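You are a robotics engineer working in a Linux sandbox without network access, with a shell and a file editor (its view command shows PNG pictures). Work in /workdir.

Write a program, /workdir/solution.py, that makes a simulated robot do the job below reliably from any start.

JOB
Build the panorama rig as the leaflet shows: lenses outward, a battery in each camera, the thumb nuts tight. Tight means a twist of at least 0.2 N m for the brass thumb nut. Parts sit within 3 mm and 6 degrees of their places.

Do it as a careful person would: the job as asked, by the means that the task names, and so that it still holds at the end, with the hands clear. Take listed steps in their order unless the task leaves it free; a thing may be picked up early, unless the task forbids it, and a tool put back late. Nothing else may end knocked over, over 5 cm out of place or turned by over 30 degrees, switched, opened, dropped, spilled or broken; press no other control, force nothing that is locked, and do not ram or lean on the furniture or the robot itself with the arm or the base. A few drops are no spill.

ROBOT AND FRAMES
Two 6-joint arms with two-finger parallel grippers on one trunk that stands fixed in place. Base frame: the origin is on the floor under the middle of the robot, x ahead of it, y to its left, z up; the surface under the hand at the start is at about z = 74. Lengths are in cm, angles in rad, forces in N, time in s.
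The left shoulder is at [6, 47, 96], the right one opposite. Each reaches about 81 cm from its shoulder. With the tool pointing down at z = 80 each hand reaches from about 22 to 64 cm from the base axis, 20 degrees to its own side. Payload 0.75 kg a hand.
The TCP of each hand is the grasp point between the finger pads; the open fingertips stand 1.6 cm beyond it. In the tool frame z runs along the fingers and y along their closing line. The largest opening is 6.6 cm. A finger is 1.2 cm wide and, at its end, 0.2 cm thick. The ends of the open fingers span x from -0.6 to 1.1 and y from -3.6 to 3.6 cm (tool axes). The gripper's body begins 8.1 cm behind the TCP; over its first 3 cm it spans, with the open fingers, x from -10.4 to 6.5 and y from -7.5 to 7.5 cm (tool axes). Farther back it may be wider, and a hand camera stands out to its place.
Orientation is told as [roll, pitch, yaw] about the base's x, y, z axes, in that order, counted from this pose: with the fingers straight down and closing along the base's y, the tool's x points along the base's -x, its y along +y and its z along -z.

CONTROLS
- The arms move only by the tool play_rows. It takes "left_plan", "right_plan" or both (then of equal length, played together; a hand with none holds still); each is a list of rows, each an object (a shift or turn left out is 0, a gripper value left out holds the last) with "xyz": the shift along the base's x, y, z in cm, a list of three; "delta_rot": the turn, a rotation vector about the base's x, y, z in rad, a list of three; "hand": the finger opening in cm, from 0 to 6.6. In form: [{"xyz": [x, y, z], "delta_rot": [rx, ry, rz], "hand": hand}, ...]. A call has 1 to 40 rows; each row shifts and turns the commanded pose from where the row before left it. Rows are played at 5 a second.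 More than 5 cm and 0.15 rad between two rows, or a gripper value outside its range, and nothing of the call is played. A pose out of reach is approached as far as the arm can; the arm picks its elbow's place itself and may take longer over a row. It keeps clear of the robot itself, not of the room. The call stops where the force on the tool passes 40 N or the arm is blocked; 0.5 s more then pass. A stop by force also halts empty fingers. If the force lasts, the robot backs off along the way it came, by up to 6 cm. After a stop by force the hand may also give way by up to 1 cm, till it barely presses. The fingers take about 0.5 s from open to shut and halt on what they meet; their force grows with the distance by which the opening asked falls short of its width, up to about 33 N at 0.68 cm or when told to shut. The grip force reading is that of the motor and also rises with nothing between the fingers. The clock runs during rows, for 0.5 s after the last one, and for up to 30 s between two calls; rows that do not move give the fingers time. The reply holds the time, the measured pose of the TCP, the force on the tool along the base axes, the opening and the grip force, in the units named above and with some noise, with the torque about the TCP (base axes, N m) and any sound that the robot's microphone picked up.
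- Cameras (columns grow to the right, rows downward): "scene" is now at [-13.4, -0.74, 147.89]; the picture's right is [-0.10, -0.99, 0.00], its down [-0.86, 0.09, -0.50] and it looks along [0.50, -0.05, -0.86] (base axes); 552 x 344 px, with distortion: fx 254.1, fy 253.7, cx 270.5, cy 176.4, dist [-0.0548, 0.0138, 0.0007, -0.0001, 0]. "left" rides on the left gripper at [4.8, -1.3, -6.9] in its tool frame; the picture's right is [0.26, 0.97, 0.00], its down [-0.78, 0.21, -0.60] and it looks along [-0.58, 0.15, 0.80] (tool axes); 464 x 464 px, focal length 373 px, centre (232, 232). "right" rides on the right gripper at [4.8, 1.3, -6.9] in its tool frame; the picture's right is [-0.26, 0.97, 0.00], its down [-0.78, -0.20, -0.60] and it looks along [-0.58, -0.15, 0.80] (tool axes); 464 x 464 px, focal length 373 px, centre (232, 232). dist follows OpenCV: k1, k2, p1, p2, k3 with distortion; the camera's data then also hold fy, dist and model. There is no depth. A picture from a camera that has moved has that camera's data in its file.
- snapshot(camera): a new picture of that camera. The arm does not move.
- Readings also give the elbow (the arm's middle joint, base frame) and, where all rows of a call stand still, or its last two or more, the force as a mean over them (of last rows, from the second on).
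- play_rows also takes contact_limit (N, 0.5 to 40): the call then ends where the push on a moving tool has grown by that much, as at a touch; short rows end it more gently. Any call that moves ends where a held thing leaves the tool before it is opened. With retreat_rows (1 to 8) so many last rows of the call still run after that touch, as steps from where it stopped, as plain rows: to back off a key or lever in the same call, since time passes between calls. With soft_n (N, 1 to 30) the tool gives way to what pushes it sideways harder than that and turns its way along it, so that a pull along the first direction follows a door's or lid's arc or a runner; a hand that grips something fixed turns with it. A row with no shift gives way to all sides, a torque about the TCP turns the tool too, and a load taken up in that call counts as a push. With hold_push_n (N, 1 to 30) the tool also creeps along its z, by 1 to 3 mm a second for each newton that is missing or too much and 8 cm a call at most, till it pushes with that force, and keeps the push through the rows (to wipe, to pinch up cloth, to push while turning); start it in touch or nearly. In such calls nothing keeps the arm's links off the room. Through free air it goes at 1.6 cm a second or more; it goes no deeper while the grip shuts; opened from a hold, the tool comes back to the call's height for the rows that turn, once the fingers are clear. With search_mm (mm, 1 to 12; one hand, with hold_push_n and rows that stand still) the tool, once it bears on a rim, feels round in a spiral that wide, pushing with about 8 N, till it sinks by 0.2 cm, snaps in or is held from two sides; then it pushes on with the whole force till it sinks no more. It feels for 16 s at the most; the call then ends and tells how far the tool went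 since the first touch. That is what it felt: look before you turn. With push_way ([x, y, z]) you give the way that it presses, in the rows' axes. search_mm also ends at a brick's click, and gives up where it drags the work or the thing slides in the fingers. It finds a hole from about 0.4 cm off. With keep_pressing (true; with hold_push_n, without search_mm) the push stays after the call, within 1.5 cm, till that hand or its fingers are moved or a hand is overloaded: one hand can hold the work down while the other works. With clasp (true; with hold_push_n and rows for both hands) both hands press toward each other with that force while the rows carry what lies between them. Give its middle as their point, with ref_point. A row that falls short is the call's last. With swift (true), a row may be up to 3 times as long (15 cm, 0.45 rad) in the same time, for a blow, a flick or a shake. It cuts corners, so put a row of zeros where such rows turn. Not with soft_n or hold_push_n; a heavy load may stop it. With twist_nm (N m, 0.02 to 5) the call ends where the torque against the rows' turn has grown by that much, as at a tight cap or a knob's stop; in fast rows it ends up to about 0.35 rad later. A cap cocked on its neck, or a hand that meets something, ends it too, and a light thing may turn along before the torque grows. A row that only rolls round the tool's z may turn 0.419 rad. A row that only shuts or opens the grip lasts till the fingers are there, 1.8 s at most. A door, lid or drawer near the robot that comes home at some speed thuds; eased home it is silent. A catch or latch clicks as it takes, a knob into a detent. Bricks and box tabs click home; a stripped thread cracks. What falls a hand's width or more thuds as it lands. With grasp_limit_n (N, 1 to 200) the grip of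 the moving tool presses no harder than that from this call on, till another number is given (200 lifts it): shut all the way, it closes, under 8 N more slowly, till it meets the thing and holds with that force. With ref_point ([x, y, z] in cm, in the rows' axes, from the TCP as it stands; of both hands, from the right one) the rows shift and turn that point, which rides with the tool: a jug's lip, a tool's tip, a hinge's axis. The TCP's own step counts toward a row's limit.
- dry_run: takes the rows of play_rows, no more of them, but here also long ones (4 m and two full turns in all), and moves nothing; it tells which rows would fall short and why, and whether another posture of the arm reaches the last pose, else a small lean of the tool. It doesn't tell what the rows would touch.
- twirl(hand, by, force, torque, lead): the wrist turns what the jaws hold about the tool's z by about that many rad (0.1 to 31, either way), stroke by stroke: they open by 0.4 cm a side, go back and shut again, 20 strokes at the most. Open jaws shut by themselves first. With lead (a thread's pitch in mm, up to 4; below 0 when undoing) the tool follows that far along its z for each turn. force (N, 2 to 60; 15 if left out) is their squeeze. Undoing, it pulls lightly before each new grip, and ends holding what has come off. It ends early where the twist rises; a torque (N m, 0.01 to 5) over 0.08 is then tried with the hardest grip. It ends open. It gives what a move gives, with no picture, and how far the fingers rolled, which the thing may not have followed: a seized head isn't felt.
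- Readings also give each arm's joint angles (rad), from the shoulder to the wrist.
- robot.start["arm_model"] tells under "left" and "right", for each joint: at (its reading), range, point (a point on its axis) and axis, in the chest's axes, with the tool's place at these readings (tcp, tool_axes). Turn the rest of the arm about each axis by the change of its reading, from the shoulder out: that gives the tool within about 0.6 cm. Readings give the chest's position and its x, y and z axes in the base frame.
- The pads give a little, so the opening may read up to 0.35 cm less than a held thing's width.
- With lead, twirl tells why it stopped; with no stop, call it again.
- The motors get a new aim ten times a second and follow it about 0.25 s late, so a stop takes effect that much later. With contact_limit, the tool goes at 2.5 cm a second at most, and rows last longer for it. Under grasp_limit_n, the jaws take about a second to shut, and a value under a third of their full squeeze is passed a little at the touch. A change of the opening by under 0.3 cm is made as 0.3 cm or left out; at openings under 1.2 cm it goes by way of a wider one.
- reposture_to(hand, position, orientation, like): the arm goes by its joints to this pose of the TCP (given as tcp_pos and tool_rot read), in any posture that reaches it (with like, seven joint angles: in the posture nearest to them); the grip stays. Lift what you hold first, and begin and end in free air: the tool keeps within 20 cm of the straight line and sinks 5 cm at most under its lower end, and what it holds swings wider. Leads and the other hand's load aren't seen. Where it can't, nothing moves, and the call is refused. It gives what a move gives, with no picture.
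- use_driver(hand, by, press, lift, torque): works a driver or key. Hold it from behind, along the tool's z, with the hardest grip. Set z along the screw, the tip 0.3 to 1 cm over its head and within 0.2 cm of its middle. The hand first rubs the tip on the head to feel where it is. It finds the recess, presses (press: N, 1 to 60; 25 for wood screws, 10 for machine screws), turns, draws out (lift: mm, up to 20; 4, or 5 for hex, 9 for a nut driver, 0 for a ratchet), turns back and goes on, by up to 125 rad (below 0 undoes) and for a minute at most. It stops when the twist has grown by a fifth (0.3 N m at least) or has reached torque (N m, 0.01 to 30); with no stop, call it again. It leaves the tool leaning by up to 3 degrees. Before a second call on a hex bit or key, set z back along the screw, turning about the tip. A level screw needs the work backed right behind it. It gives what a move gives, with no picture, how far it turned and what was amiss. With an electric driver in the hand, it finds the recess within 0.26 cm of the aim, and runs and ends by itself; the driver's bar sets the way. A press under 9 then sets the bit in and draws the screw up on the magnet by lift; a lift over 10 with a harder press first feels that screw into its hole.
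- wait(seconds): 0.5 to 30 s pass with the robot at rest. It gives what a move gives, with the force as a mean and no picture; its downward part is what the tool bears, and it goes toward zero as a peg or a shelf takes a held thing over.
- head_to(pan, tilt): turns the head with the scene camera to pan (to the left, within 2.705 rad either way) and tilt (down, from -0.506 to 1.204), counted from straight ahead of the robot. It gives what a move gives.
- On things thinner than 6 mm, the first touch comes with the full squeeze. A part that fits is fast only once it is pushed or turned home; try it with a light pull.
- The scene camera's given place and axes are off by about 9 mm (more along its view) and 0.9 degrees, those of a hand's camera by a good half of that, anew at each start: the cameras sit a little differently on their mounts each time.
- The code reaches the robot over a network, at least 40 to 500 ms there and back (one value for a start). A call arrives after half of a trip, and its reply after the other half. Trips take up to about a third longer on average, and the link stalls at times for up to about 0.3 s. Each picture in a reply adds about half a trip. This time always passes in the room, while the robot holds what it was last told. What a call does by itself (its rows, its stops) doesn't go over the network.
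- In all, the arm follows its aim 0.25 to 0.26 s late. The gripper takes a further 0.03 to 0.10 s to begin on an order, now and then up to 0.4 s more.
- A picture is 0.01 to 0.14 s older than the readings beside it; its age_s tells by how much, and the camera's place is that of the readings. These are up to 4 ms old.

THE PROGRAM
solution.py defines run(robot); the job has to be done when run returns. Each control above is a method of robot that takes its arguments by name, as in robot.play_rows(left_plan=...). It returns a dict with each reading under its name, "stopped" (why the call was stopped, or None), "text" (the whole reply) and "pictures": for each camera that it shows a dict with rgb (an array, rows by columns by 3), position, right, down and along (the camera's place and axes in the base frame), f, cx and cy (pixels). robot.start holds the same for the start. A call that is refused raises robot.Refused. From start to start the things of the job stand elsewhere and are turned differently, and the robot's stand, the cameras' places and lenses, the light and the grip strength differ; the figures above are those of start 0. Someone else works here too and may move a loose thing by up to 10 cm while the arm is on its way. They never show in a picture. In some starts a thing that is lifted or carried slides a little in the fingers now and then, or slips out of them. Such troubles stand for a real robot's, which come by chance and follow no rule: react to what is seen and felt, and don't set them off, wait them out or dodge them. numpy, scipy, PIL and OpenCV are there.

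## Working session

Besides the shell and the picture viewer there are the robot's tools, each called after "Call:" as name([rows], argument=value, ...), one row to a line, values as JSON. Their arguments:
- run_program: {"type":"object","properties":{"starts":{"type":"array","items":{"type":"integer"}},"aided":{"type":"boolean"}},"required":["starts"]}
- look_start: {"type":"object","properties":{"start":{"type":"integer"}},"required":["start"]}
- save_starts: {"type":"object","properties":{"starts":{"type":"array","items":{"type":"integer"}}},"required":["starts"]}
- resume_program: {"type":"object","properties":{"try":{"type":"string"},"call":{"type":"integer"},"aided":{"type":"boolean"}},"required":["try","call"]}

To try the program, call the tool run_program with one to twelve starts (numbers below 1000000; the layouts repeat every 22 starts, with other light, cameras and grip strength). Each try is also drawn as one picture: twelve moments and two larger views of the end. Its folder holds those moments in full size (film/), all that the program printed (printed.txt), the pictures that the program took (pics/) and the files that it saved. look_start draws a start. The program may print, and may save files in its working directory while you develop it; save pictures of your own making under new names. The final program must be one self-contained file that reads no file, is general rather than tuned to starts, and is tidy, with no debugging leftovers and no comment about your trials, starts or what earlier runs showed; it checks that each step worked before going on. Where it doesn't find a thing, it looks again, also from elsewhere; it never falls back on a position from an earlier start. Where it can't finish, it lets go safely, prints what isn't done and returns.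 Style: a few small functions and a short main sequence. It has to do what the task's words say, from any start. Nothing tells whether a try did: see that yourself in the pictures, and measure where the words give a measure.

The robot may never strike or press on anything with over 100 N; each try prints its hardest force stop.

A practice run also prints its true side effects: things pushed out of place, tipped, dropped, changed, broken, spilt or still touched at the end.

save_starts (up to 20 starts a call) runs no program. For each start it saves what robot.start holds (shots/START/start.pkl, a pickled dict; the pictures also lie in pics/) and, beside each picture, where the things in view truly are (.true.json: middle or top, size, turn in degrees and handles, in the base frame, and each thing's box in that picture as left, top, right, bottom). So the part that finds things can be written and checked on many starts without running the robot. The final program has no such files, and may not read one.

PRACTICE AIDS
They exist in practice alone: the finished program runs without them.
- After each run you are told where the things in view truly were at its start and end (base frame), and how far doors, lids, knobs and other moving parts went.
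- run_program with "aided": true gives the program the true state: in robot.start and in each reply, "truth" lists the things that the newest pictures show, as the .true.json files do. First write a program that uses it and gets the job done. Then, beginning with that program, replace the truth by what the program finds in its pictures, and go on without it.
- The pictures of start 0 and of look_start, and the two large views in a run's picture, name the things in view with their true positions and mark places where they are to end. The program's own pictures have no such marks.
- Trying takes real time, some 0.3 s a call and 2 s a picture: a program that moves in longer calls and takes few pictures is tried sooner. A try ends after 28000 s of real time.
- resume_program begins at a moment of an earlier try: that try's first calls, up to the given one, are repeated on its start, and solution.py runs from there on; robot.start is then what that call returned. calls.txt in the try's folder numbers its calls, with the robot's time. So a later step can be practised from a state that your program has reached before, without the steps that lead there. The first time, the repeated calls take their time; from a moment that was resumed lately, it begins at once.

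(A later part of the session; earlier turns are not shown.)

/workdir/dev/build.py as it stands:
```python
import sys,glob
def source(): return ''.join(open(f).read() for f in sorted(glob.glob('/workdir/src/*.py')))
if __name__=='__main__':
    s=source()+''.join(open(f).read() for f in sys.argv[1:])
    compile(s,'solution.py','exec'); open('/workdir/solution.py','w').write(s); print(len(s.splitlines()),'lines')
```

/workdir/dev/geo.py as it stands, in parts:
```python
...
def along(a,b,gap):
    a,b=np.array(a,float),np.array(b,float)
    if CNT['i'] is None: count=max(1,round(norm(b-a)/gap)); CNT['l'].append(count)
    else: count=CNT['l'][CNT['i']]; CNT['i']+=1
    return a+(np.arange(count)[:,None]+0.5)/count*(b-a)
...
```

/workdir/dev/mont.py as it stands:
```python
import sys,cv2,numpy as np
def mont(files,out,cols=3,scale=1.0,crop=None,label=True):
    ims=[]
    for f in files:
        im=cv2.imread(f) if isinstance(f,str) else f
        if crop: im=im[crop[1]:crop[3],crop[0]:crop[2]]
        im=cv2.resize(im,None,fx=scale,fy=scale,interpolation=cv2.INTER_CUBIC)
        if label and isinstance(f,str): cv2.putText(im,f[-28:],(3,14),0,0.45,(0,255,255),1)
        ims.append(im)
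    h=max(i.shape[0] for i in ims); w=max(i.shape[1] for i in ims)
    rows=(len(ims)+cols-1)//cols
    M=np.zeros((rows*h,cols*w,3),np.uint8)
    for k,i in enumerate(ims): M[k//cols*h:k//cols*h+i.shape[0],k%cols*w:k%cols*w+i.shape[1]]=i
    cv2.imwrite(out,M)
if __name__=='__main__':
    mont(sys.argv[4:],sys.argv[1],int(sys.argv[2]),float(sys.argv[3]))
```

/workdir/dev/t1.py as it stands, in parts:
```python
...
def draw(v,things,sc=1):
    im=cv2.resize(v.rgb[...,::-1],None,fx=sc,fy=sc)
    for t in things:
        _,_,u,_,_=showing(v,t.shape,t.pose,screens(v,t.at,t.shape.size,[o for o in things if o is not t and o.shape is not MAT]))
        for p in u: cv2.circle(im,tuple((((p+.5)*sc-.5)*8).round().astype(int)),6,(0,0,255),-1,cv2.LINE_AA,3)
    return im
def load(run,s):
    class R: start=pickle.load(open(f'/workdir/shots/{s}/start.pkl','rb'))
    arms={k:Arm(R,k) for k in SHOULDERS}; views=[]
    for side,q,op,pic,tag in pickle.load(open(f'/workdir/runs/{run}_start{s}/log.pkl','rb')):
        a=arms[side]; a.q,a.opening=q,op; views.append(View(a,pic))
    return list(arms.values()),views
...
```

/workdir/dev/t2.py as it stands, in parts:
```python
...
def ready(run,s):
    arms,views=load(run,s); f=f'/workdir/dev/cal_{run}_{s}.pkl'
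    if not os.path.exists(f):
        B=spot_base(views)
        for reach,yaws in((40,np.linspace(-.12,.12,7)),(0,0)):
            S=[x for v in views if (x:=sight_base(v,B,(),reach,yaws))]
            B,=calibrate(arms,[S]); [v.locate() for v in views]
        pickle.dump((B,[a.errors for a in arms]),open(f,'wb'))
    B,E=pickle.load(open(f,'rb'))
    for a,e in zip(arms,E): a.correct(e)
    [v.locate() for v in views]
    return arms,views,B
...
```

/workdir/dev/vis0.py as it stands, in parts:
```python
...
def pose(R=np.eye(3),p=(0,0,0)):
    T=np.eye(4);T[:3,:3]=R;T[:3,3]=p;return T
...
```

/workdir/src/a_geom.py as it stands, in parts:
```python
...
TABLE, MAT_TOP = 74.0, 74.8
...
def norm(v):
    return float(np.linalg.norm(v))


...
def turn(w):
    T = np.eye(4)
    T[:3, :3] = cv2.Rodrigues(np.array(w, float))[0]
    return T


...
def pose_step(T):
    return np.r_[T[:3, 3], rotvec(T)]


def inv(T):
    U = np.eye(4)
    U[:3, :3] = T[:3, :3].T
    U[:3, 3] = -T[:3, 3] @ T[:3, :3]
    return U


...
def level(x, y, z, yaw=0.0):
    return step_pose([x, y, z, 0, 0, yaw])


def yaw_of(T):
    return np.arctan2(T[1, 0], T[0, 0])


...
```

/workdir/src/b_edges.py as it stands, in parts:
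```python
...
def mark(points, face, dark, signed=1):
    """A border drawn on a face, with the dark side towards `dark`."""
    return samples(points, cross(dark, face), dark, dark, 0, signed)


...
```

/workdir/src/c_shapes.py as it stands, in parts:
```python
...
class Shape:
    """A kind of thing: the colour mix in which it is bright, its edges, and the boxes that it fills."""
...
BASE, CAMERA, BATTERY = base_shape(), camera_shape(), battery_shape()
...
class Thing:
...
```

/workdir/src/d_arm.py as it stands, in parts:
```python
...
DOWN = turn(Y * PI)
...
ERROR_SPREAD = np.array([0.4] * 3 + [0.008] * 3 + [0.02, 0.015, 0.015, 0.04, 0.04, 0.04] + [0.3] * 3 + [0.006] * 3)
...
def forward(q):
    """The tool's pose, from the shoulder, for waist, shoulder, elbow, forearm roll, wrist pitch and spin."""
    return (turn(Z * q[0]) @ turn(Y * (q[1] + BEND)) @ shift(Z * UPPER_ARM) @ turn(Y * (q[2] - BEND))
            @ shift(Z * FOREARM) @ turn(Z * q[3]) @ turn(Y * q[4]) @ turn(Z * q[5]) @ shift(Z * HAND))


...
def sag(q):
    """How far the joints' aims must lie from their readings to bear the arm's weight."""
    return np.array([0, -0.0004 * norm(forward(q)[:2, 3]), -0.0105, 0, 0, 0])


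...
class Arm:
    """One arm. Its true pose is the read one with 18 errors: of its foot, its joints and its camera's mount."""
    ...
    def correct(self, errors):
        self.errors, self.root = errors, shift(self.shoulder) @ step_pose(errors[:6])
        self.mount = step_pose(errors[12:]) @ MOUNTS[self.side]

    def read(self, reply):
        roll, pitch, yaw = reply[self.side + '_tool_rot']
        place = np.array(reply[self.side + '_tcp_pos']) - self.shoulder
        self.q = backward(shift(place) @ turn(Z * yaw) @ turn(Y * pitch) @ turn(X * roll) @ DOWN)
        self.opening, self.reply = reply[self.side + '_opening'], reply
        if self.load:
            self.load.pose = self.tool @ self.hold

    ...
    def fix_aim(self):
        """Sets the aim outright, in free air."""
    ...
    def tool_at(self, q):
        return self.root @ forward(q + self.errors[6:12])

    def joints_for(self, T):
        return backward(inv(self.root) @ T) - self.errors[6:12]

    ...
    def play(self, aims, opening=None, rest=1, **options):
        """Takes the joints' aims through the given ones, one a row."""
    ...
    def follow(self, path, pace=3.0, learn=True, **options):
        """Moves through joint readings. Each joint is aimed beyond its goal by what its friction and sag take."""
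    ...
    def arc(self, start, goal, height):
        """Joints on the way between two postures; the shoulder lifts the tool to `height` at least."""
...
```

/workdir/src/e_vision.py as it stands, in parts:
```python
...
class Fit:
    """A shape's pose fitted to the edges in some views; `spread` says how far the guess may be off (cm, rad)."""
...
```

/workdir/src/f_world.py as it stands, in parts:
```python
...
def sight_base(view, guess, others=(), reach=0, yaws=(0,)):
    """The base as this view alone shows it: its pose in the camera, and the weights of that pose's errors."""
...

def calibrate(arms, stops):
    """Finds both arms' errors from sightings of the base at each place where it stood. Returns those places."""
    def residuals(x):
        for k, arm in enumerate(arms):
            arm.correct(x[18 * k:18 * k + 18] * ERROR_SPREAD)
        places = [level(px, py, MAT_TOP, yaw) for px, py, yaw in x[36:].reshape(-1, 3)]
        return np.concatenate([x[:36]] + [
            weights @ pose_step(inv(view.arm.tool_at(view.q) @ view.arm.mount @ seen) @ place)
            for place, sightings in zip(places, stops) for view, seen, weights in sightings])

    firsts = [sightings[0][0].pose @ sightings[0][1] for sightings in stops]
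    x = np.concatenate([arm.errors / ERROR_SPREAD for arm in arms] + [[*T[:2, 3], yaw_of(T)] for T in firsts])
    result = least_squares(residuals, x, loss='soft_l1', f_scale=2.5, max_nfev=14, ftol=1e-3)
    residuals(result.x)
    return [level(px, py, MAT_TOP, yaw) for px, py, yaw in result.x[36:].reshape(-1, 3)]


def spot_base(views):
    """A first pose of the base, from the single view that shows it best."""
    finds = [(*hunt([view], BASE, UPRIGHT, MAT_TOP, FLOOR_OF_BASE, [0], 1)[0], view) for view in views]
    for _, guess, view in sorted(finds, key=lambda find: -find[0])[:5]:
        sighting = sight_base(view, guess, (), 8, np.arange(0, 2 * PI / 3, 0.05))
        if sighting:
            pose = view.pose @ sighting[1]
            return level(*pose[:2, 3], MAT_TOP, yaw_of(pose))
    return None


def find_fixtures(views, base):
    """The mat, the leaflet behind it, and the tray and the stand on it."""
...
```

```bash
cd /workdir && cat runs/011_start0/log.txt; ls runs/011_start0/pics; python3 dev/mont.py view/a.png 5 0.6 runs/011_start0/pics/*_right.png
```

```text
False False 1.6
0 -0.3 0.6999709653358392 True [0.63 0.8  1.33 0.43 1.03 1.48]
0 0.3 -1.0168855232204237 True [ 0.86  0.9   1.12 -0.22  1.27  2.03]
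3.141592653589793 -0.3 1.3294528949770996 True [ 0.64  0.8   1.32  0.43  1.03 -1.65]
3.141592653589793 0.3 -1.1550866466226068 True [ 0.87  0.91  1.1  -0.22  1.28 -1.11]
look [-0.16 -0.22 -0.12  0.01 -0.   -0.  ]
fit 0.9335880684241978 [ 0.01  0.02  0.02 -0.   -0.   -0.  ]
pre [ 0.25  0.32  0.14 -0.01  0.    0.  ]
settle [-1.17 -1.48 -0.64 -0.03  0.    0.01] [ -1.5 -11.3   1.7  -3.8  -2.1  -0.4   3.1   7.7   4.    1.2  -6.6   3.9]
settle [-1.28 -2.42 -0.75  0.02  0.    0.01] [ -3.7 -11.6   1.7  -3.8  -2.1  -0.4   3.1   7.7   9.5   1.2  -6.6   3.9]
settle [-0.23  1.15  1.45 -0.05  0.01  0.05] [ -5.8 -11.8   1.7  -3.8  -2.1  -0.4   3.1   7.7   4.7   1.2  -6.6   3.9]
settle [ 0.69  1.2  -0.26 -0.1   0.01  0.06] [ -4.5 -13.7   4.2  -3.8  -2.1  -0.4   3.1   7.7   4.7   1.2  -6.6   3.9]
settle [ 0.85 -1.16 -0.51  0.03  0.01  0.  ] [ -4.5 -14.7   4.2  -3.8  -1.7  -0.7   5.3   7.7   7.9   3.   -6.6   3.9]
at [-0.58 -0.37 -0.61  0.04  0.04 -0.02]
shut 3.19 33.2 [-0.79 -0.13 -0.51  0.02  0.02 -0.  ]
fit 0.80453051306161 [ 0.02  0.04  0.06 -0.    0.    0.  ]
lift 0.7 [-0.01 -0.1   0.17] 3.19 [5.9, 4.5, -7.2] None fit 0.7954971526422346 [-0.07 -0.11  0.13 -0.01  0.01  0.  ]
lift 1.4 [-0.22 -0.2   0.4 ] 3.19 [7.2, 5.8, -10.4] None fit 0.7958002014568408 [-0.34 -0.12  0.28 -0.    0.02 -0.01]
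lift 2.1 [-0.31 -0.42  0.99] 3.19 [4.6, 2.4, -10.1] None fit 0.7882572901687023 [-0.55 -0.25  0.84 -0.01  0.03 -0.  ]
lift 2.8 [-0.29 -0.32  1.82] 3.19 [4.6, 2.5, -10.2] None fit 0.34091506272301514 [-0.54 -0.58  0.66 -0.01  0.02 -0.01]
move 2 [ 1.69 -0.04  0.72] 3.19 [-12.0, -8.6, -1.7] None fit 0.21185267343966455 [-0.27  0.6   0.19 -0.05 -0.23 -0.08]
move 4 [3.66 0.46 0.72] 3.19 [-13.5, -9.4, -0.5] None fit 0.1378668174077256 [-0.5   0.68 -0.23 -0.12 -0.28  0.02]
move 6.5 [6.14 0.91 0.71] 3.19 [-15.9, -10.8, -1.5] None fit 0.14886901320057297 [ 0.62  0.16  0.57 -0.22 -0.44 -0.05]
000_left.json
000_left.png
000_right.json
000_right.png
000_scene.json
000_scene.png
006_right.json
006_right.png
015_right.json
015_right.png
017_right.json
017_right.png
020_right.json
020_right.png
022_right.json
022_right.png
024_right.json
024_right.png
026_right.json
026_right.png
029_right.json
029_right.png
031_right.json
031_right.png
033_right.json
033_right.png
038_right.json
038_right.png
```

```bash
cd /workdir && cat > dev/x4.py <<'E'

import pickle
out=open('log.txt','w')
def log(*a): print(*a,file=out,flush=True)
def run(robot):
    np.set_printoptions(precision=1,suppress=True,linewidth=200,floatmode='fixed')
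    a=Arm(robot,'right'); a.fix_aim()
    T=level(50,-30,92)@turn(Z*1.)@DOWN
    a.follow(a.arc(a.q,a.joints_for(T),92)[1:]); q0=a.q.copy(); a0=a.aim.copy(); log('lead',(a.aim-a.q-sag(a.q))*1e3)
    step=np.array([1,3,2,1,1,1.5])*1e-3
    for s,n in((1,12),(-1,14),(1,12)):
        for k in range(n):
            a.play([a.aim+s*step],rest=1); q1=a.q.copy()
            if k%4==3: a.play([],rest=8)
            log('%+d'%s,(a.aim-a0)*1e3,(q1-q0)*1e3,(a.aim-q1-sag(q1))*1e3,((a.q-q1)*1e3) if k%4==3 else '')
    for m in (4,8,16,-4,-8,-16,8,-8,8,-8):
        a.play([a.aim+m*step],rest=1); q1=a.q.copy(); a.play([],rest=8)
        log('%+d'%m,(a.aim-a0)*1e3,(q1-q0)*1e3,(a.aim-q1-sag(q1))*1e3,((a.q-q1)*1e3))
E
python3 dev/build.py dev/x4.py
```

```text
812 lines
```

Call:
run_program(starts=[0])

```text
start 0: the program ran to its end; ended at 94 s after 69 calls; force stops 0; side effects: none; picture: runs/012_start0/film.png
truly, at the start (base frame, cm): rig base middle [48.0, -7.0, 79.9], turned -90.0 degrees; rig camera middle [45.4, 22.1, 78.1], turned 17.0 degrees; teal battery middle [43.4, 10.4, 76.5], turned 116.0 degrees; rig camera middle [60.5, 22.6, 78.1], turned -173.0 degrees; teal battery middle [37.1, 28.7, 76.5], turned 150.0 degrees; rig camera middle [32.0, -15.6, 78.1], turned -147.0 degrees; teal battery middle [39.8, 19.6, 76.5], turned 48.0 degrees; rig camera middle [51.9, 28.9, 78.1], turned -124.0 degrees; teal battery middle [29.5, -1.9, 76.5], turned 156.0 degrees; rig camera middle [65.3, 13.7, 75.5], turned 113.0 degrees; teal battery middle [58.1, 15.3, 76.5], turned 169.0 degrees; rig camera middle [29.6, 2.9, 78.1], turned -173.0 degrees; teal battery middle [36.8, 5.7, 76.5], turned 126.0 degrees; blue top plate middle [47.0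, -26.6, 76.2], turned -78.0 degrees; spacer tube middle [33.5, -23.0, 79.5], turned -90.0 degrees; spacer tube middle [33.5, -28.0, 79.5], turned -90.0 degrees
truly, at the end (base frame, cm): rig base middle [48.0, -7.0, 79.9], turned -90.0 degrees; rig camera middle [45.4, 22.1, 78.1], turned 17.0 degrees; teal battery middle [43.4, 10.4, 76.5], turned 116.0 degrees; rig camera middle [60.5, 22.6, 78.1], turned -173.0 degrees; teal battery middle [37.1, 28.7, 76.5], turned 150.0 degrees; rig camera middle [32.0, -15.6, 78.1], turned -147.0 degrees; teal battery middle [39.8, 19.6, 76.5], turned 48.0 degrees; rig camera middle [51.9, 28.9, 78.1], turned -124.0 degrees; teal battery middle [29.5, -1.9, 76.5], turned 156.0 degrees; rig camera middle [65.3, 13.7, 75.5], turned 113.0 degrees; teal battery middle [58.1, 15.3, 76.5], turned 169.0 degrees; rig camera middle [29.6, 2.9, 78.1], turned -173.0 degrees; teal battery middle [36.8, 5.7, 76.5], turned 126.0 degrees; blue top plate middle [47.0, -26.6, 76.2], turned -78.0 degrees; spacer tube middle [33.5, -23.0, 79.5], turned -90.0 degrees; spacer tube middle [33.5, -28.0, 79.5], turned -90.0 degrees
```

```bash
cd /workdir && cat runs/012_start0/log.txt
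```

```text
lead [-0.2 20.0 -8.8 -0.2  5.4 -3.5]
+1 [1.0 3.0 2.0 1.0 1.0 1.5] [-0.1  2.3  3.3  0.0 -5.5 -0.1] [  0.8  20.7 -10.1   0.8  11.9  -1.9] 
+1 [2.0 6.0 4.0 2.0 2.0 3.0] [-0.1 11.1  3.3 -1.4  4.4  0.3] [ 1.8 14.8 -8.1  3.2  3.0 -0.8] 
+1 [3.0 9.0 6.0 3.0 3.0 4.5] [ 0.1 16.6  2.9  1.4  7.4  0.6] [ 2.7 12.2 -5.8  1.4  1.0  0.3] 
+1 [ 4.0 12.0  8.0  4.0  4.0  6.0] [-0.1 17.0  2.4  1.8  5.4  0.4] [ 3.8 14.9 -3.2  2.0  3.9  2.1] [ 0.2 -0.2  1.7  0.0 -1.5  0.1]
+1 [ 5.0 15.0 10.0  5.0  5.0  7.5] [-0.1 20.7  3.3  4.8  5.4  0.5] [ 4.8 14.2 -2.1  0.0  5.0  3.4] 
+1 [ 6.0 18.0 12.0  6.0  6.0  9.0] [ 0.5 23.7  2.9  5.2  5.5  1.0] [ 5.2 14.2  0.2  0.5  5.8  4.5] 
+1 [ 7.0 21.0 14.0  7.0  7.0 10.5] [ 0.9 31.8  4.8  5.1 12.8  1.7] [ 5.8  9.0  0.3  1.7 -0.4  5.3] 
+1 [ 8.0 24.0 16.0  8.0  8.0 12.0] [ 4.3 36.0  3.1  6.8 11.4  3.6] [3.4 7.8 4.0 0.9 2.0 4.9] [ 0.1  2.1 -2.1  0.5  2.7  0.0]
+1 [ 9.0 27.0 18.0  9.0  9.0 13.5] [ 4.0 36.4  5.6  9.4 10.2  3.4] [ 4.8 10.4  3.5 -0.6  4.1  6.6] 
+1 [10.0 30.0 20.0 10.0 10.0 15.0] [ 8.2 39.2  5.6  6.6 11.5  9.6] [ 1.5 10.5  5.6  3.2  3.9  1.9] 
+1 [11.0 33.0 22.0 11.0 11.0 16.5] [ 8.0 42.0  8.1 12.0 11.0  9.9] [ 2.7 10.7  5.1 -1.2  5.4  3.1] 
+1 [12.0 36.0 24.0 12.0 12.0 18.0] [ 8.7 50.5  9.4 10.0 19.5 11.7] [ 3.0  5.1  5.7  1.8 -2.1  2.8] [-0.0  0.5 -0.2  0.6 -1.1 -0.2]
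-1 [11.0 33.0 22.0 11.0 11.0 16.5] [ 8.5 50.7  9.9 11.3 13.6 10.8] [ 2.3  2.0  3.2 -0.5  2.8  2.1] 
-1 [10.0 30.0 20.0 10.0 10.0 15.0] [ 9.1 50.7  9.8  7.5 13.5 10.6] [ 0.6 -1.1  1.4  2.3  1.9  0.9] 
-1 [ 9.0 27.0 18.0  9.0  9.0 13.5] [ 8.4 50.3 10.4 10.4 12.8 10.9] [ 0.4 -3.7 -1.3 -1.7  1.6 -1.0] 
-1 [ 8.0 24.0 16.0  8.0  8.0 12.0] [ 8.5 50.3  9.6 10.0 10.8 11.1] [-0.7 -6.7 -2.5 -2.2  2.6 -2.6] [-0.1  0.1 -0.8 -0.0  0.8 -0.1]
-1 [ 7.0 21.0 14.0  7.0  7.0 10.5] [ 8.4 49.4  9.7 10.0 11.6 11.0] [-1.6 -8.8 -4.6 -3.2  0.8 -4.0] 
-1 [ 6.0 18.0 12.0  6.0  6.0  9.0] [ 8.3 48.9  9.2  6.9 13.1  9.9] [ -2.6 -11.2  -6.1  -1.2  -1.7  -4.4] 
-1 [ 5.0 15.0 10.0  5.0  5.0  7.5] [ 8.4 43.3  4.9  6.5  3.0 11.7] [-3.7 -8.5 -3.8 -1.8  7.4 -7.7] 
-1 [ 4.0 12.0  8.0  4.0  4.0  6.0] [ 8.3 43.9  3.3  6.7  9.0 11.7] [ -4.6 -12.1  -4.2  -2.9   0.4  -9.2] [-0.8 -1.3 -0.4  0.3 -0.5 -1.0]
-1 [3.0 9.0 6.0 3.0 3.0 4.5] [ 7.4 42.8  1.5  3.8 10.1  5.5] [ -4.6 -14.1  -4.4  -1.1  -1.8  -4.5] 
-1 [2.0 6.0 4.0 2.0 2.0 3.0] [ 7.9 36.4 -0.2  3.5  3.4  4.9] [ -6.2 -10.5  -4.6  -1.8   4.0  -5.4] 
-1 [1.0 3.0 2.0 1.0 1.0 1.5] [ 6.7 34.8 -0.1  1.2  4.5  4.4] [ -6.0 -11.9  -6.8  -0.5   1.9  -6.4] 
-1 [ 0.0  0.0  0.0 -0.0  0.0  0.0] [ 4.7 34.8 -6.4  1.8 10.0  4.3] [ -5.0 -14.9  -2.4  -2.1  -4.6  -7.8] [-0.0  0.1 -3.7 -0.8  3.0  0.2]
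-1 [-1.0 -3.0 -2.0 -1.0 -1.0 -1.5] [  4.6  28.9 -10.8   0.3   1.9   4.4] [ -5.8 -11.9  -0.0  -1.5   2.5  -9.4] 
-1 [-2.0 -6.0 -4.0 -2.0 -2.0 -3.0] [ 2.0 26.1 -9.3 -0.4  4.0 -1.9] [ -4.3 -12.1  -3.6  -1.8  -0.6  -4.6] 
+1 [-1.0 -3.0 -2.0 -1.0 -1.0 -1.5] [  1.9  26.8 -11.7  -1.0   6.6  -3.8] [-3.2 -9.8  0.9 -0.2 -2.2 -1.2] 
+1 [ 0.0  0.0  0.0 -0.0  0.0  0.0] [ 1.5 25.1 -9.3 -0.2  1.4 -3.5] [-1.7 -5.0  0.4 -0.0  3.9 -0.0] 
+1 [1.0 3.0 2.0 1.0 1.0 1.5] [  2.1  25.6 -10.2  -2.3   2.8  -2.3] [-1.4 -2.6  3.4  3.1  3.6  0.2] 
+1 [2.0 6.0 4.0 2.0 2.0 3.0] [ 1.2 24.7 -9.0 -1.6  6.7 -3.4] [0.6 1.3 4.1 3.4 0.6 2.9] [ 0.3 -0.3  0.1  0.0  0.2  0.3]
+1 [3.0 9.0 6.0 3.0 3.0 4.5] [ 1.0 24.2 -7.9 -0.4  4.5  2.0] [ 1.8  4.7  5.1  3.1  3.9 -1.1] 
+1 [ 4.0 12.0  8.0  4.0  4.0  6.0] [ 1.2 25.1 -9.3  1.8  9.0  3.7] [ 2.5  6.9  8.4  2.0  0.4 -1.2] 
+1 [ 5.0 15.0 10.0  5.0  5.0  7.5] [ 2.2 24.6 -1.5  1.9  6.7  4.6] [ 2.6 10.3  2.7  2.9  3.7 -0.6] 
+1 [ 6.0 18.0 12.0  6.0  6.0  9.0] [ 2.3 25.1 -1.5  3.6  7.4  4.3] [ 3.5 12.8  4.7  2.2  4.0  1.2] [ 0.1  0.8  0.7  1.1  0.4 -0.2]
+1 [ 7.0 21.0 14.0  7.0  7.0 10.5] [ 3.2 31.2  1.6  5.5 14.4  4.7] [ 3.6  9.6  3.6  1.2 -2.0  2.2] 
+1 [ 8.0 24.0 16.0  8.0  8.0 12.0] [ 4.8 31.8  0.8  6.4 15.0  6.1] [ 2.9 12.0  6.3  1.3 -1.6  2.3] 
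+1 [ 9.0 27.0 18.0  9.0  9.0 13.5] [ 5.3 31.0 11.0  5.3  7.3  6.9] [ 3.4 15.7 -1.8  3.5  7.1  3.0] 
+1 [10.0 30.0 20.0 10.0 10.0 15.0] [ 5.0 36.5 10.2 12.8 11.5  6.6] [ 4.7 13.2  1.0 -3.0  3.9  4.9] [ 0.3 -0.0  1.5  0.0 -1.4  0.3]
+4 [14.0 42.0 28.0 14.0 14.0 21.0] [12.0 46.1 16.4 13.7 15.5 13.8] [ 1.7 15.5  2.7  0.1  3.9  3.7] [ 0.3  1.0  1.3  0.4  0.5 -1.7]
+8 [22.0 66.0 44.0 22.0 22.0 33.0] [19.7 76.1 26.5 22.0 22.8 23.7] [ 2.0  9.2  8.7 -0.3  4.6  5.8] [ 0.3 -0.5  2.7  0.1 -2.2  0.2]
+16 [ 38.0 114.0  76.0  38.0  38.0  57.0] [ 36.5 125.1  58.7  32.3  38.8  47.9] [1.3 7.5 8.4 5.5 4.5 5.6] [ 0.4 -0.8  2.9  0.1 -2.1  0.3]
-4 [ 34.0 102.0  68.0  34.0  34.0  51.0] [ 37.2 124.7  61.3  32.7  36.6  49.4] [-3.4 -4.1 -2.2  1.1  2.8 -1.9] [ 0.2 -0.9  1.1 -0.6 -3.0  0.0]
-8 [26.0 78.0 52.0 26.0 26.0 39.0] [ 32.3 106.6  55.4  28.5  28.3  40.1] [ -6.6  -9.9 -12.3  -2.7   3.1  -4.6] [-1.0 -1.2 -1.5 -0.8  0.0 -0.9]
-16 [10.0 30.0 20.0 10.0 10.0 15.0] [10.7 64.6 15.1  8.3 17.8 16.7] [ -1.0 -15.1  -4.0   1.4  -2.5  -5.2] [-0.2 -0.2 -2.9 -0.0  3.1 -0.2]
+8 [18.0 54.0 36.0 18.0 18.0 27.0] [10.6 64.9 18.6 14.9 20.9 15.9] [7.2 8.5 8.6 2.9 2.5 7.6] [ 1.1 -1.0  4.0  2.7 -1.3  0.3]
-8 [10.0 30.0 20.0 10.0 10.0 15.0] [10.9 64.0 13.7  9.9 21.0 14.5] [ -1.2 -14.5  -2.6  -0.1  -5.6  -3.0] [ 0.7 -4.8 -0.5 -0.8 -3.9  0.6]
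+8 [18.0 54.0 36.0 18.0 18.0 27.0] [12.0 63.4 18.1 13.5 24.5 14.8] [ 5.7 10.0  9.0  4.3 -1.1  8.6] [ 0.5 -0.2  1.8 -0.5 -0.8  0.7]
-8 [10.0 30.0 20.0 10.0 10.0 15.0] [12.1 60.7 19.9 14.8 15.1 15.9] [ -2.3 -11.2  -8.8  -5.1   0.2  -4.5] [-0.6 -1.4 -1.0 -0.6 -0.4 -0.6]
```

```bash
cd /workdir && python3 - <<'E'
import sys; sys.path.insert(0,'dev')
import build,pickle
exec(build.source())
np.set_printoptions(precision=1,suppress=True,linewidth=200,floatmode='fixed')
L=pickle.load(open('runs/010_start0/log.pkl','rb'))
rows=[l for l in L if l[0] in('in+1','in++1')]
for k in range(0,len(rows),4):
    a,b,c,d=rows[k:k+4]
    print((a[1]-a[2]-sag(a[2]))*1e3,(c[2]-a[2])*1e3,(forward(c[2])-forward(a[2]))[:3,3]*10,'| settled',(forward(d[2])-forward(b[2]))[:3,3]*10,'creep',(forward(b[2])-forward(a[2]))[:3,3]*10)
E
```

```text
[ 5.5  7.2 -5.9  3.2  0.4  6.8] [-0.4  6.8 -2.3  2.6 -6.3 -0.9] [ 1.9  1.0 -1.4] | settled [ 1.9  0.9 -1.4] creep [0.2 0.2 0.2]
[ 4.0  9.8 -4.9  1.8  1.6  7.3] [ 0.9  1.9  0.1 -0.5 -0.7  1.1] [-0.1  0.3 -0.9] | settled [-0.1  0.3 -0.9] creep [0.2 0.1 0.1]
[  0.6  17.6 -14.3   2.5   1.5   3.3] [  1.8  12.4 -20.4  -1.2   7.3   0.9] [ 2.2  1.5 -0.7] | settled [ 2.8  1.4 -0.7] creep [0.1 0.1 0.1]
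[-0.5 11.8 -2.9  0.7  0.1  6.6] [ -3.1  -6.3  17.0   2.8 -11.1  -0.2] [ 0.2 -1.6 -1.6] | settled [ 0.3 -1.5 -1.6] creep [0.0 0.1 0.1]
[ 4.6 10.3 -7.9  3.4  0.1 11.6] [ 0.8  4.0 -0.3  2.9 -5.3  5.2] [ 0.7  0.9 -0.9] | settled [ 0.8  1.0 -0.7] creep [0.1 0.2 0.0]
[  6.7  16.8 -11.1  -2.5   5.6  13.9] [ 2.0 -1.4  3.3 -4.3 -2.0  4.4] [-0.6  0.5 -0.0] | settled [-0.6  0.5 -0.1] creep [0.1 0.1 0.1]
[ 3.2 11.7 -5.6  8.3  1.6  5.3] [ 2.1 -1.9  2.2 -2.7 -0.1  2.9] [-1.0  0.4 -0.1] | settled [-1.0  0.4  0.1] creep [0.3 0.1 0.1]
[ -0.8  15.0 -14.3   2.1  10.0   8.8] [ -0.3   6.8 -11.1  -3.9  10.4   2.9] [ 1.0 -0.7  0.3] | settled [ 1.0 -0.3  0.3] creep [0.2 0.1 0.1]
```

```bash
cd /workdir && cat > dev/t5.py <<'E'
from t2 import *
# leaflet lean: side edges
for s in (0,4,13):
    arms,views,B=ready('009',s); mat,leaf,*_=find_fixtures(views,Thing(BASE,B))
    res=[]
    for lean in np.arange(0,1.2,.05):
        up=np.array([np.sin(lean),0,np.cos(lean)]); n=np.array([-np.cos(lean),0,np.sin(lean)])
        sh=Shape('l',(1,0,-1),[mark(along(Y*21*k+up*3,Y*21*k+up*22,.5),n,Y*k) for k in(1,-1)],[((8,0,15),(8.3,21.5,15))],gap=40)
        f=Fit(sh,leaf.pose,views,(),(5,3),(.3,.3,.05,.002,.002,.01)); res.append((round(f.hits),round(lean,2)))
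    print(s,sorted(res)[-4:])
    if s==13:
        S=[x for v in views if (x:=sight_base(v,B,(),0,0))]
        print([(v.arm.side[0],views.index(v),round(norm(w@pose_step(inv(v.pose@T)@B)),1)) for v,T,w in S]); print([a.errors/ERROR_SPREAD for a in arms])
        mont([draw(v,[Thing(BASE,B),leaf,mat]) for v in views[:20]],'view/a.png',5,.6)
E
python3 dev/t5.py
```

```text
0 [(127, np.float64(0.45)), (142, np.float64(0.6)), (165, np.float64(0.5)), (170, np.float64(0.55))]
4 [(100, np.float64(0.65)), (119, np.float64(0.6)), (128, np.float64(0.5)), (137, np.float64(0.55))]
13 [(72, np.float64(0.5)), (79, np.float64(0.65)), (94, np.float64(0.6)), (96, np.float64(0.55))]
[('l', 5, 27.9), ('l', 6, 27.5), ('l', 10, 15.2), ('l', 12, 21.2), ('l', 13, 23.6), ('l', 14, 41.2), ('l', 16, 39.8), ('l', 18, 45.5), ('r', 22, 2.5), ('r', 27, 2.6), ('r', 29, 1.9), ('r', 31, 3.6), ('r', 32, 3.4), ('r', 33, 4.1), ('r', 34, 2.1), ('r', 35, 4.1), ('r', 36, 3.9), ('r', 37, 2.6)]
[array([ 0.11, -0.47,  0.17, -0.01, -0.2 , -0.36, -0.89, -0.27, -0.36,  1.45, -0.29,  0.58,  0.24, -0.28,  0.02,  0.12,  0.09,  0.09]), array([ 0.22, -0.11,  0.08, -0.1 , -0.02, -0.31, -0.77,  0.05,  0.04, -0.34,  0.87,  0.87,  0.7 ,  0.14,  0.08,  0.06,  0.14,  0.13])]
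```

```bash
cd /workdir && python3 - <<'E'
p='src/f_world.py'; s=open(p).read()
i=s.index("def calibrate"); j=s.index("def spot_base")
s=s[:i]+'''def calibrate(arms, sightings):
    """Finds both arms' errors from sightings of the base, which stands level on the mat. Returns its pose."""
    def misses(x):
        for arm, errors in zip(arms, x[3:].reshape(2, 18)):
            arm.correct(errors * ERROR_SPREAD)
        base = level(*x[:2], MAT_TOP, x[2])
        return np.array([weights @ pose_step(inv(view.arm.tool_at(view.q) @ view.arm.mount @ seen) @ base)
                         for view, seen, weights in sightings])

    first = sightings[0][0].pose @ sightings[0][1]
    x = np.r_[first[:2, 3], yaw_of(first), np.concatenate([arm.errors / ERROR_SPREAD for arm in arms])]
    trust = np.ones((len(sightings), 1))
    for _ in range(4):
        x = least_squares(lambda x: np.r_[x[3:], (trust * misses(x)).ravel()], x, max_nfev=3).x
        sizes = np.linalg.norm(misses(x), axis=1, keepdims=True)
        trust = 1 / np.sqrt(1 + (sizes / max(4, 1.5 * np.median(sizes))) ** 4)
    return level(*x[:2], MAT_TOP, x[2])


'''+s[j:]
open(p,'w').write(s)
p='dev/t2.py'; s=open(p).read()
s=s.replace("B,=calibrate(arms,[S]);","B=calibrate(arms,S); print([(v.arm.side[0],round(norm(w@pose_step(inv(v.arm.tool_at(v.q)@v.arm.mount@T)@B)),1)) for v,T,w in S]);")
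open(p,'w').write(s)
E
rm dev/cal_009_{2,4,13}.pkl; python3 dev/t4.py 009 13 4 2 | grep -v '^    '
```

```text
[('l', 1.7), ('l', 1.5), ('l', 2.3), ('l', 1.8), ('l', 0.8), ('l', 1.1), ('l', 1.4), ('l', 34.2), ('l', 1.0), ('r', 3.5), ('r', 1.4), ('r', 1.6), ('r', 1.8), ('r', 1.4), ('r', 1.8), ('r', 1.0), ('r', 2.5), ('r', 1.5)]
[('l', 1.3), ('l', 2.3), ('l', 2.5), ('l', 1.4), ('l', 1.6), ('l', 1.1), ('l', 3.5), ('l', 1.6), ('l', 2.4), ('l', 0.9), ('l', 1.7), ('l', 1.3), ('l', 2.0), ('r', 3.6), ('r', 1.4), ('r', 1.7), ('r', 1.4), ('r', 1.6), ('r', 1.6), ('r', 0.9), ('r', 3.2), ('r', 1.6), ('r', 1.7)]
  [load 4.7s]
  [fix 3.1s]
[('leaflet', array([25.43,  8.44, -0.64]), -16), ('tray', array([-10.49,  24.05,   0.03]), 0), ('stand', array([-10.46, -21.  ,   0.03]), 0), ('base', array([4.03, 0.02, 0.03]), 30)]
  [plate 1.0s]
  [camera 2.7s]
  [battery 1.8s]
  [nut 0.5s]
{'plate': 1, 'camera': 6, 'battery': 6, 'nut': 3}
[('l', 1.3), ('l', 1.9), ('l', 1.3), ('l', 1.5), ('l', 1.6), ('l', 7.8), ('l', 1.7), ('l', 1.6), ('r', 2.5), ('r', 2.7), ('r', 1.0), ('r', 1.9), ('r', 1.8), ('r', 1.9), ('r', 1.5), ('r', 1.1), ('r', 16.6), ('r', 1.2), ('r', 1.2), ('r', 1.5)]
[('l', 1.4), ('l', 2.0), ('l', 1.4), ('l', 1.6), ('l', 1.3), ('l', 7.6), ('l', 1.8), ('l', 2.0), ('l', 2.5), ('l', 3.8), ('r', 2.2), ('r', 1.0), ('r', 1.6), ('r', 2.2), ('r', 1.6), ('r', 1.6), ('r', 1.4), ('r', 0.9), ('r', 1.2), ('r', 2.4), ('r', 1.3), ('r', 1.4)]
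  [load 4.5s]
  [fix 2.9s]
[('leaflet', array([26.04,  3.25, -0.72]), 7), ('tray', array([-10.47,  24.06,   0.01]), 0), ('stand', array([-10.48, -20.96,   0.02]), 0), ('base', array([4.04, 0.03, 0.02]), 30)]
  [plate 0.9s]
  [camera 2.5s]
  [battery 1.6s]
  [nut 0.5s]
{'plate': 1, 'camera': 5, 'battery': 6, 'nut': 3}
[('l', 1.7), ('l', 1.1), ('l', 1.4), ('l', 2.2), ('l', 2.0), ('l', 1.6), ('l', 1.1), ('l', 1.4), ('l', 1.4), ('l', 1.7), ('r', 1.8), ('r', 2.1), ('r', 1.2), ('r', 1.7), ('r', 1.8), ('r', 2.1), ('r', 0.9), ('r', 1.2), ('r', 1.1), ('r', 1.5), ('r', 1.0)]
[('l', 1.9), ('l', 1.2), ('l', 1.4), ('l', 2.2), ('l', 2.0), ('l', 1.6), ('l', 1.1), ('l', 1.3), ('l', 1.3), ('l', 1.7), ('r', 1.2), ('r', 1.9), ('r', 1.4), ('r', 1.6), ('r', 1.8), ('r', 2.1), ('r', 0.8), ('r', 1.0), ('r', 1.4), ('r', 1.0), ('r', 1.1), ('r', 0.7), ('r', 1.3)]
  [load 4.4s]
  [fix 2.8s]
[('leaflet', array([22.84, -5.95, -0.67]), 3), ('tray', array([-10.48,  24.01,   0.02]), 0), ('stand', array([-10.47, -20.99,   0.01]), 0), ('base', array([4.01, 0.01, 0.05]), 30)]
  [plate 0.9s]
  [camera 2.6s]
  [battery 1.6s]
  [nut 0.4s]
{'plate': 1, 'camera': 6, 'battery': 6, 'nut': 3}
```

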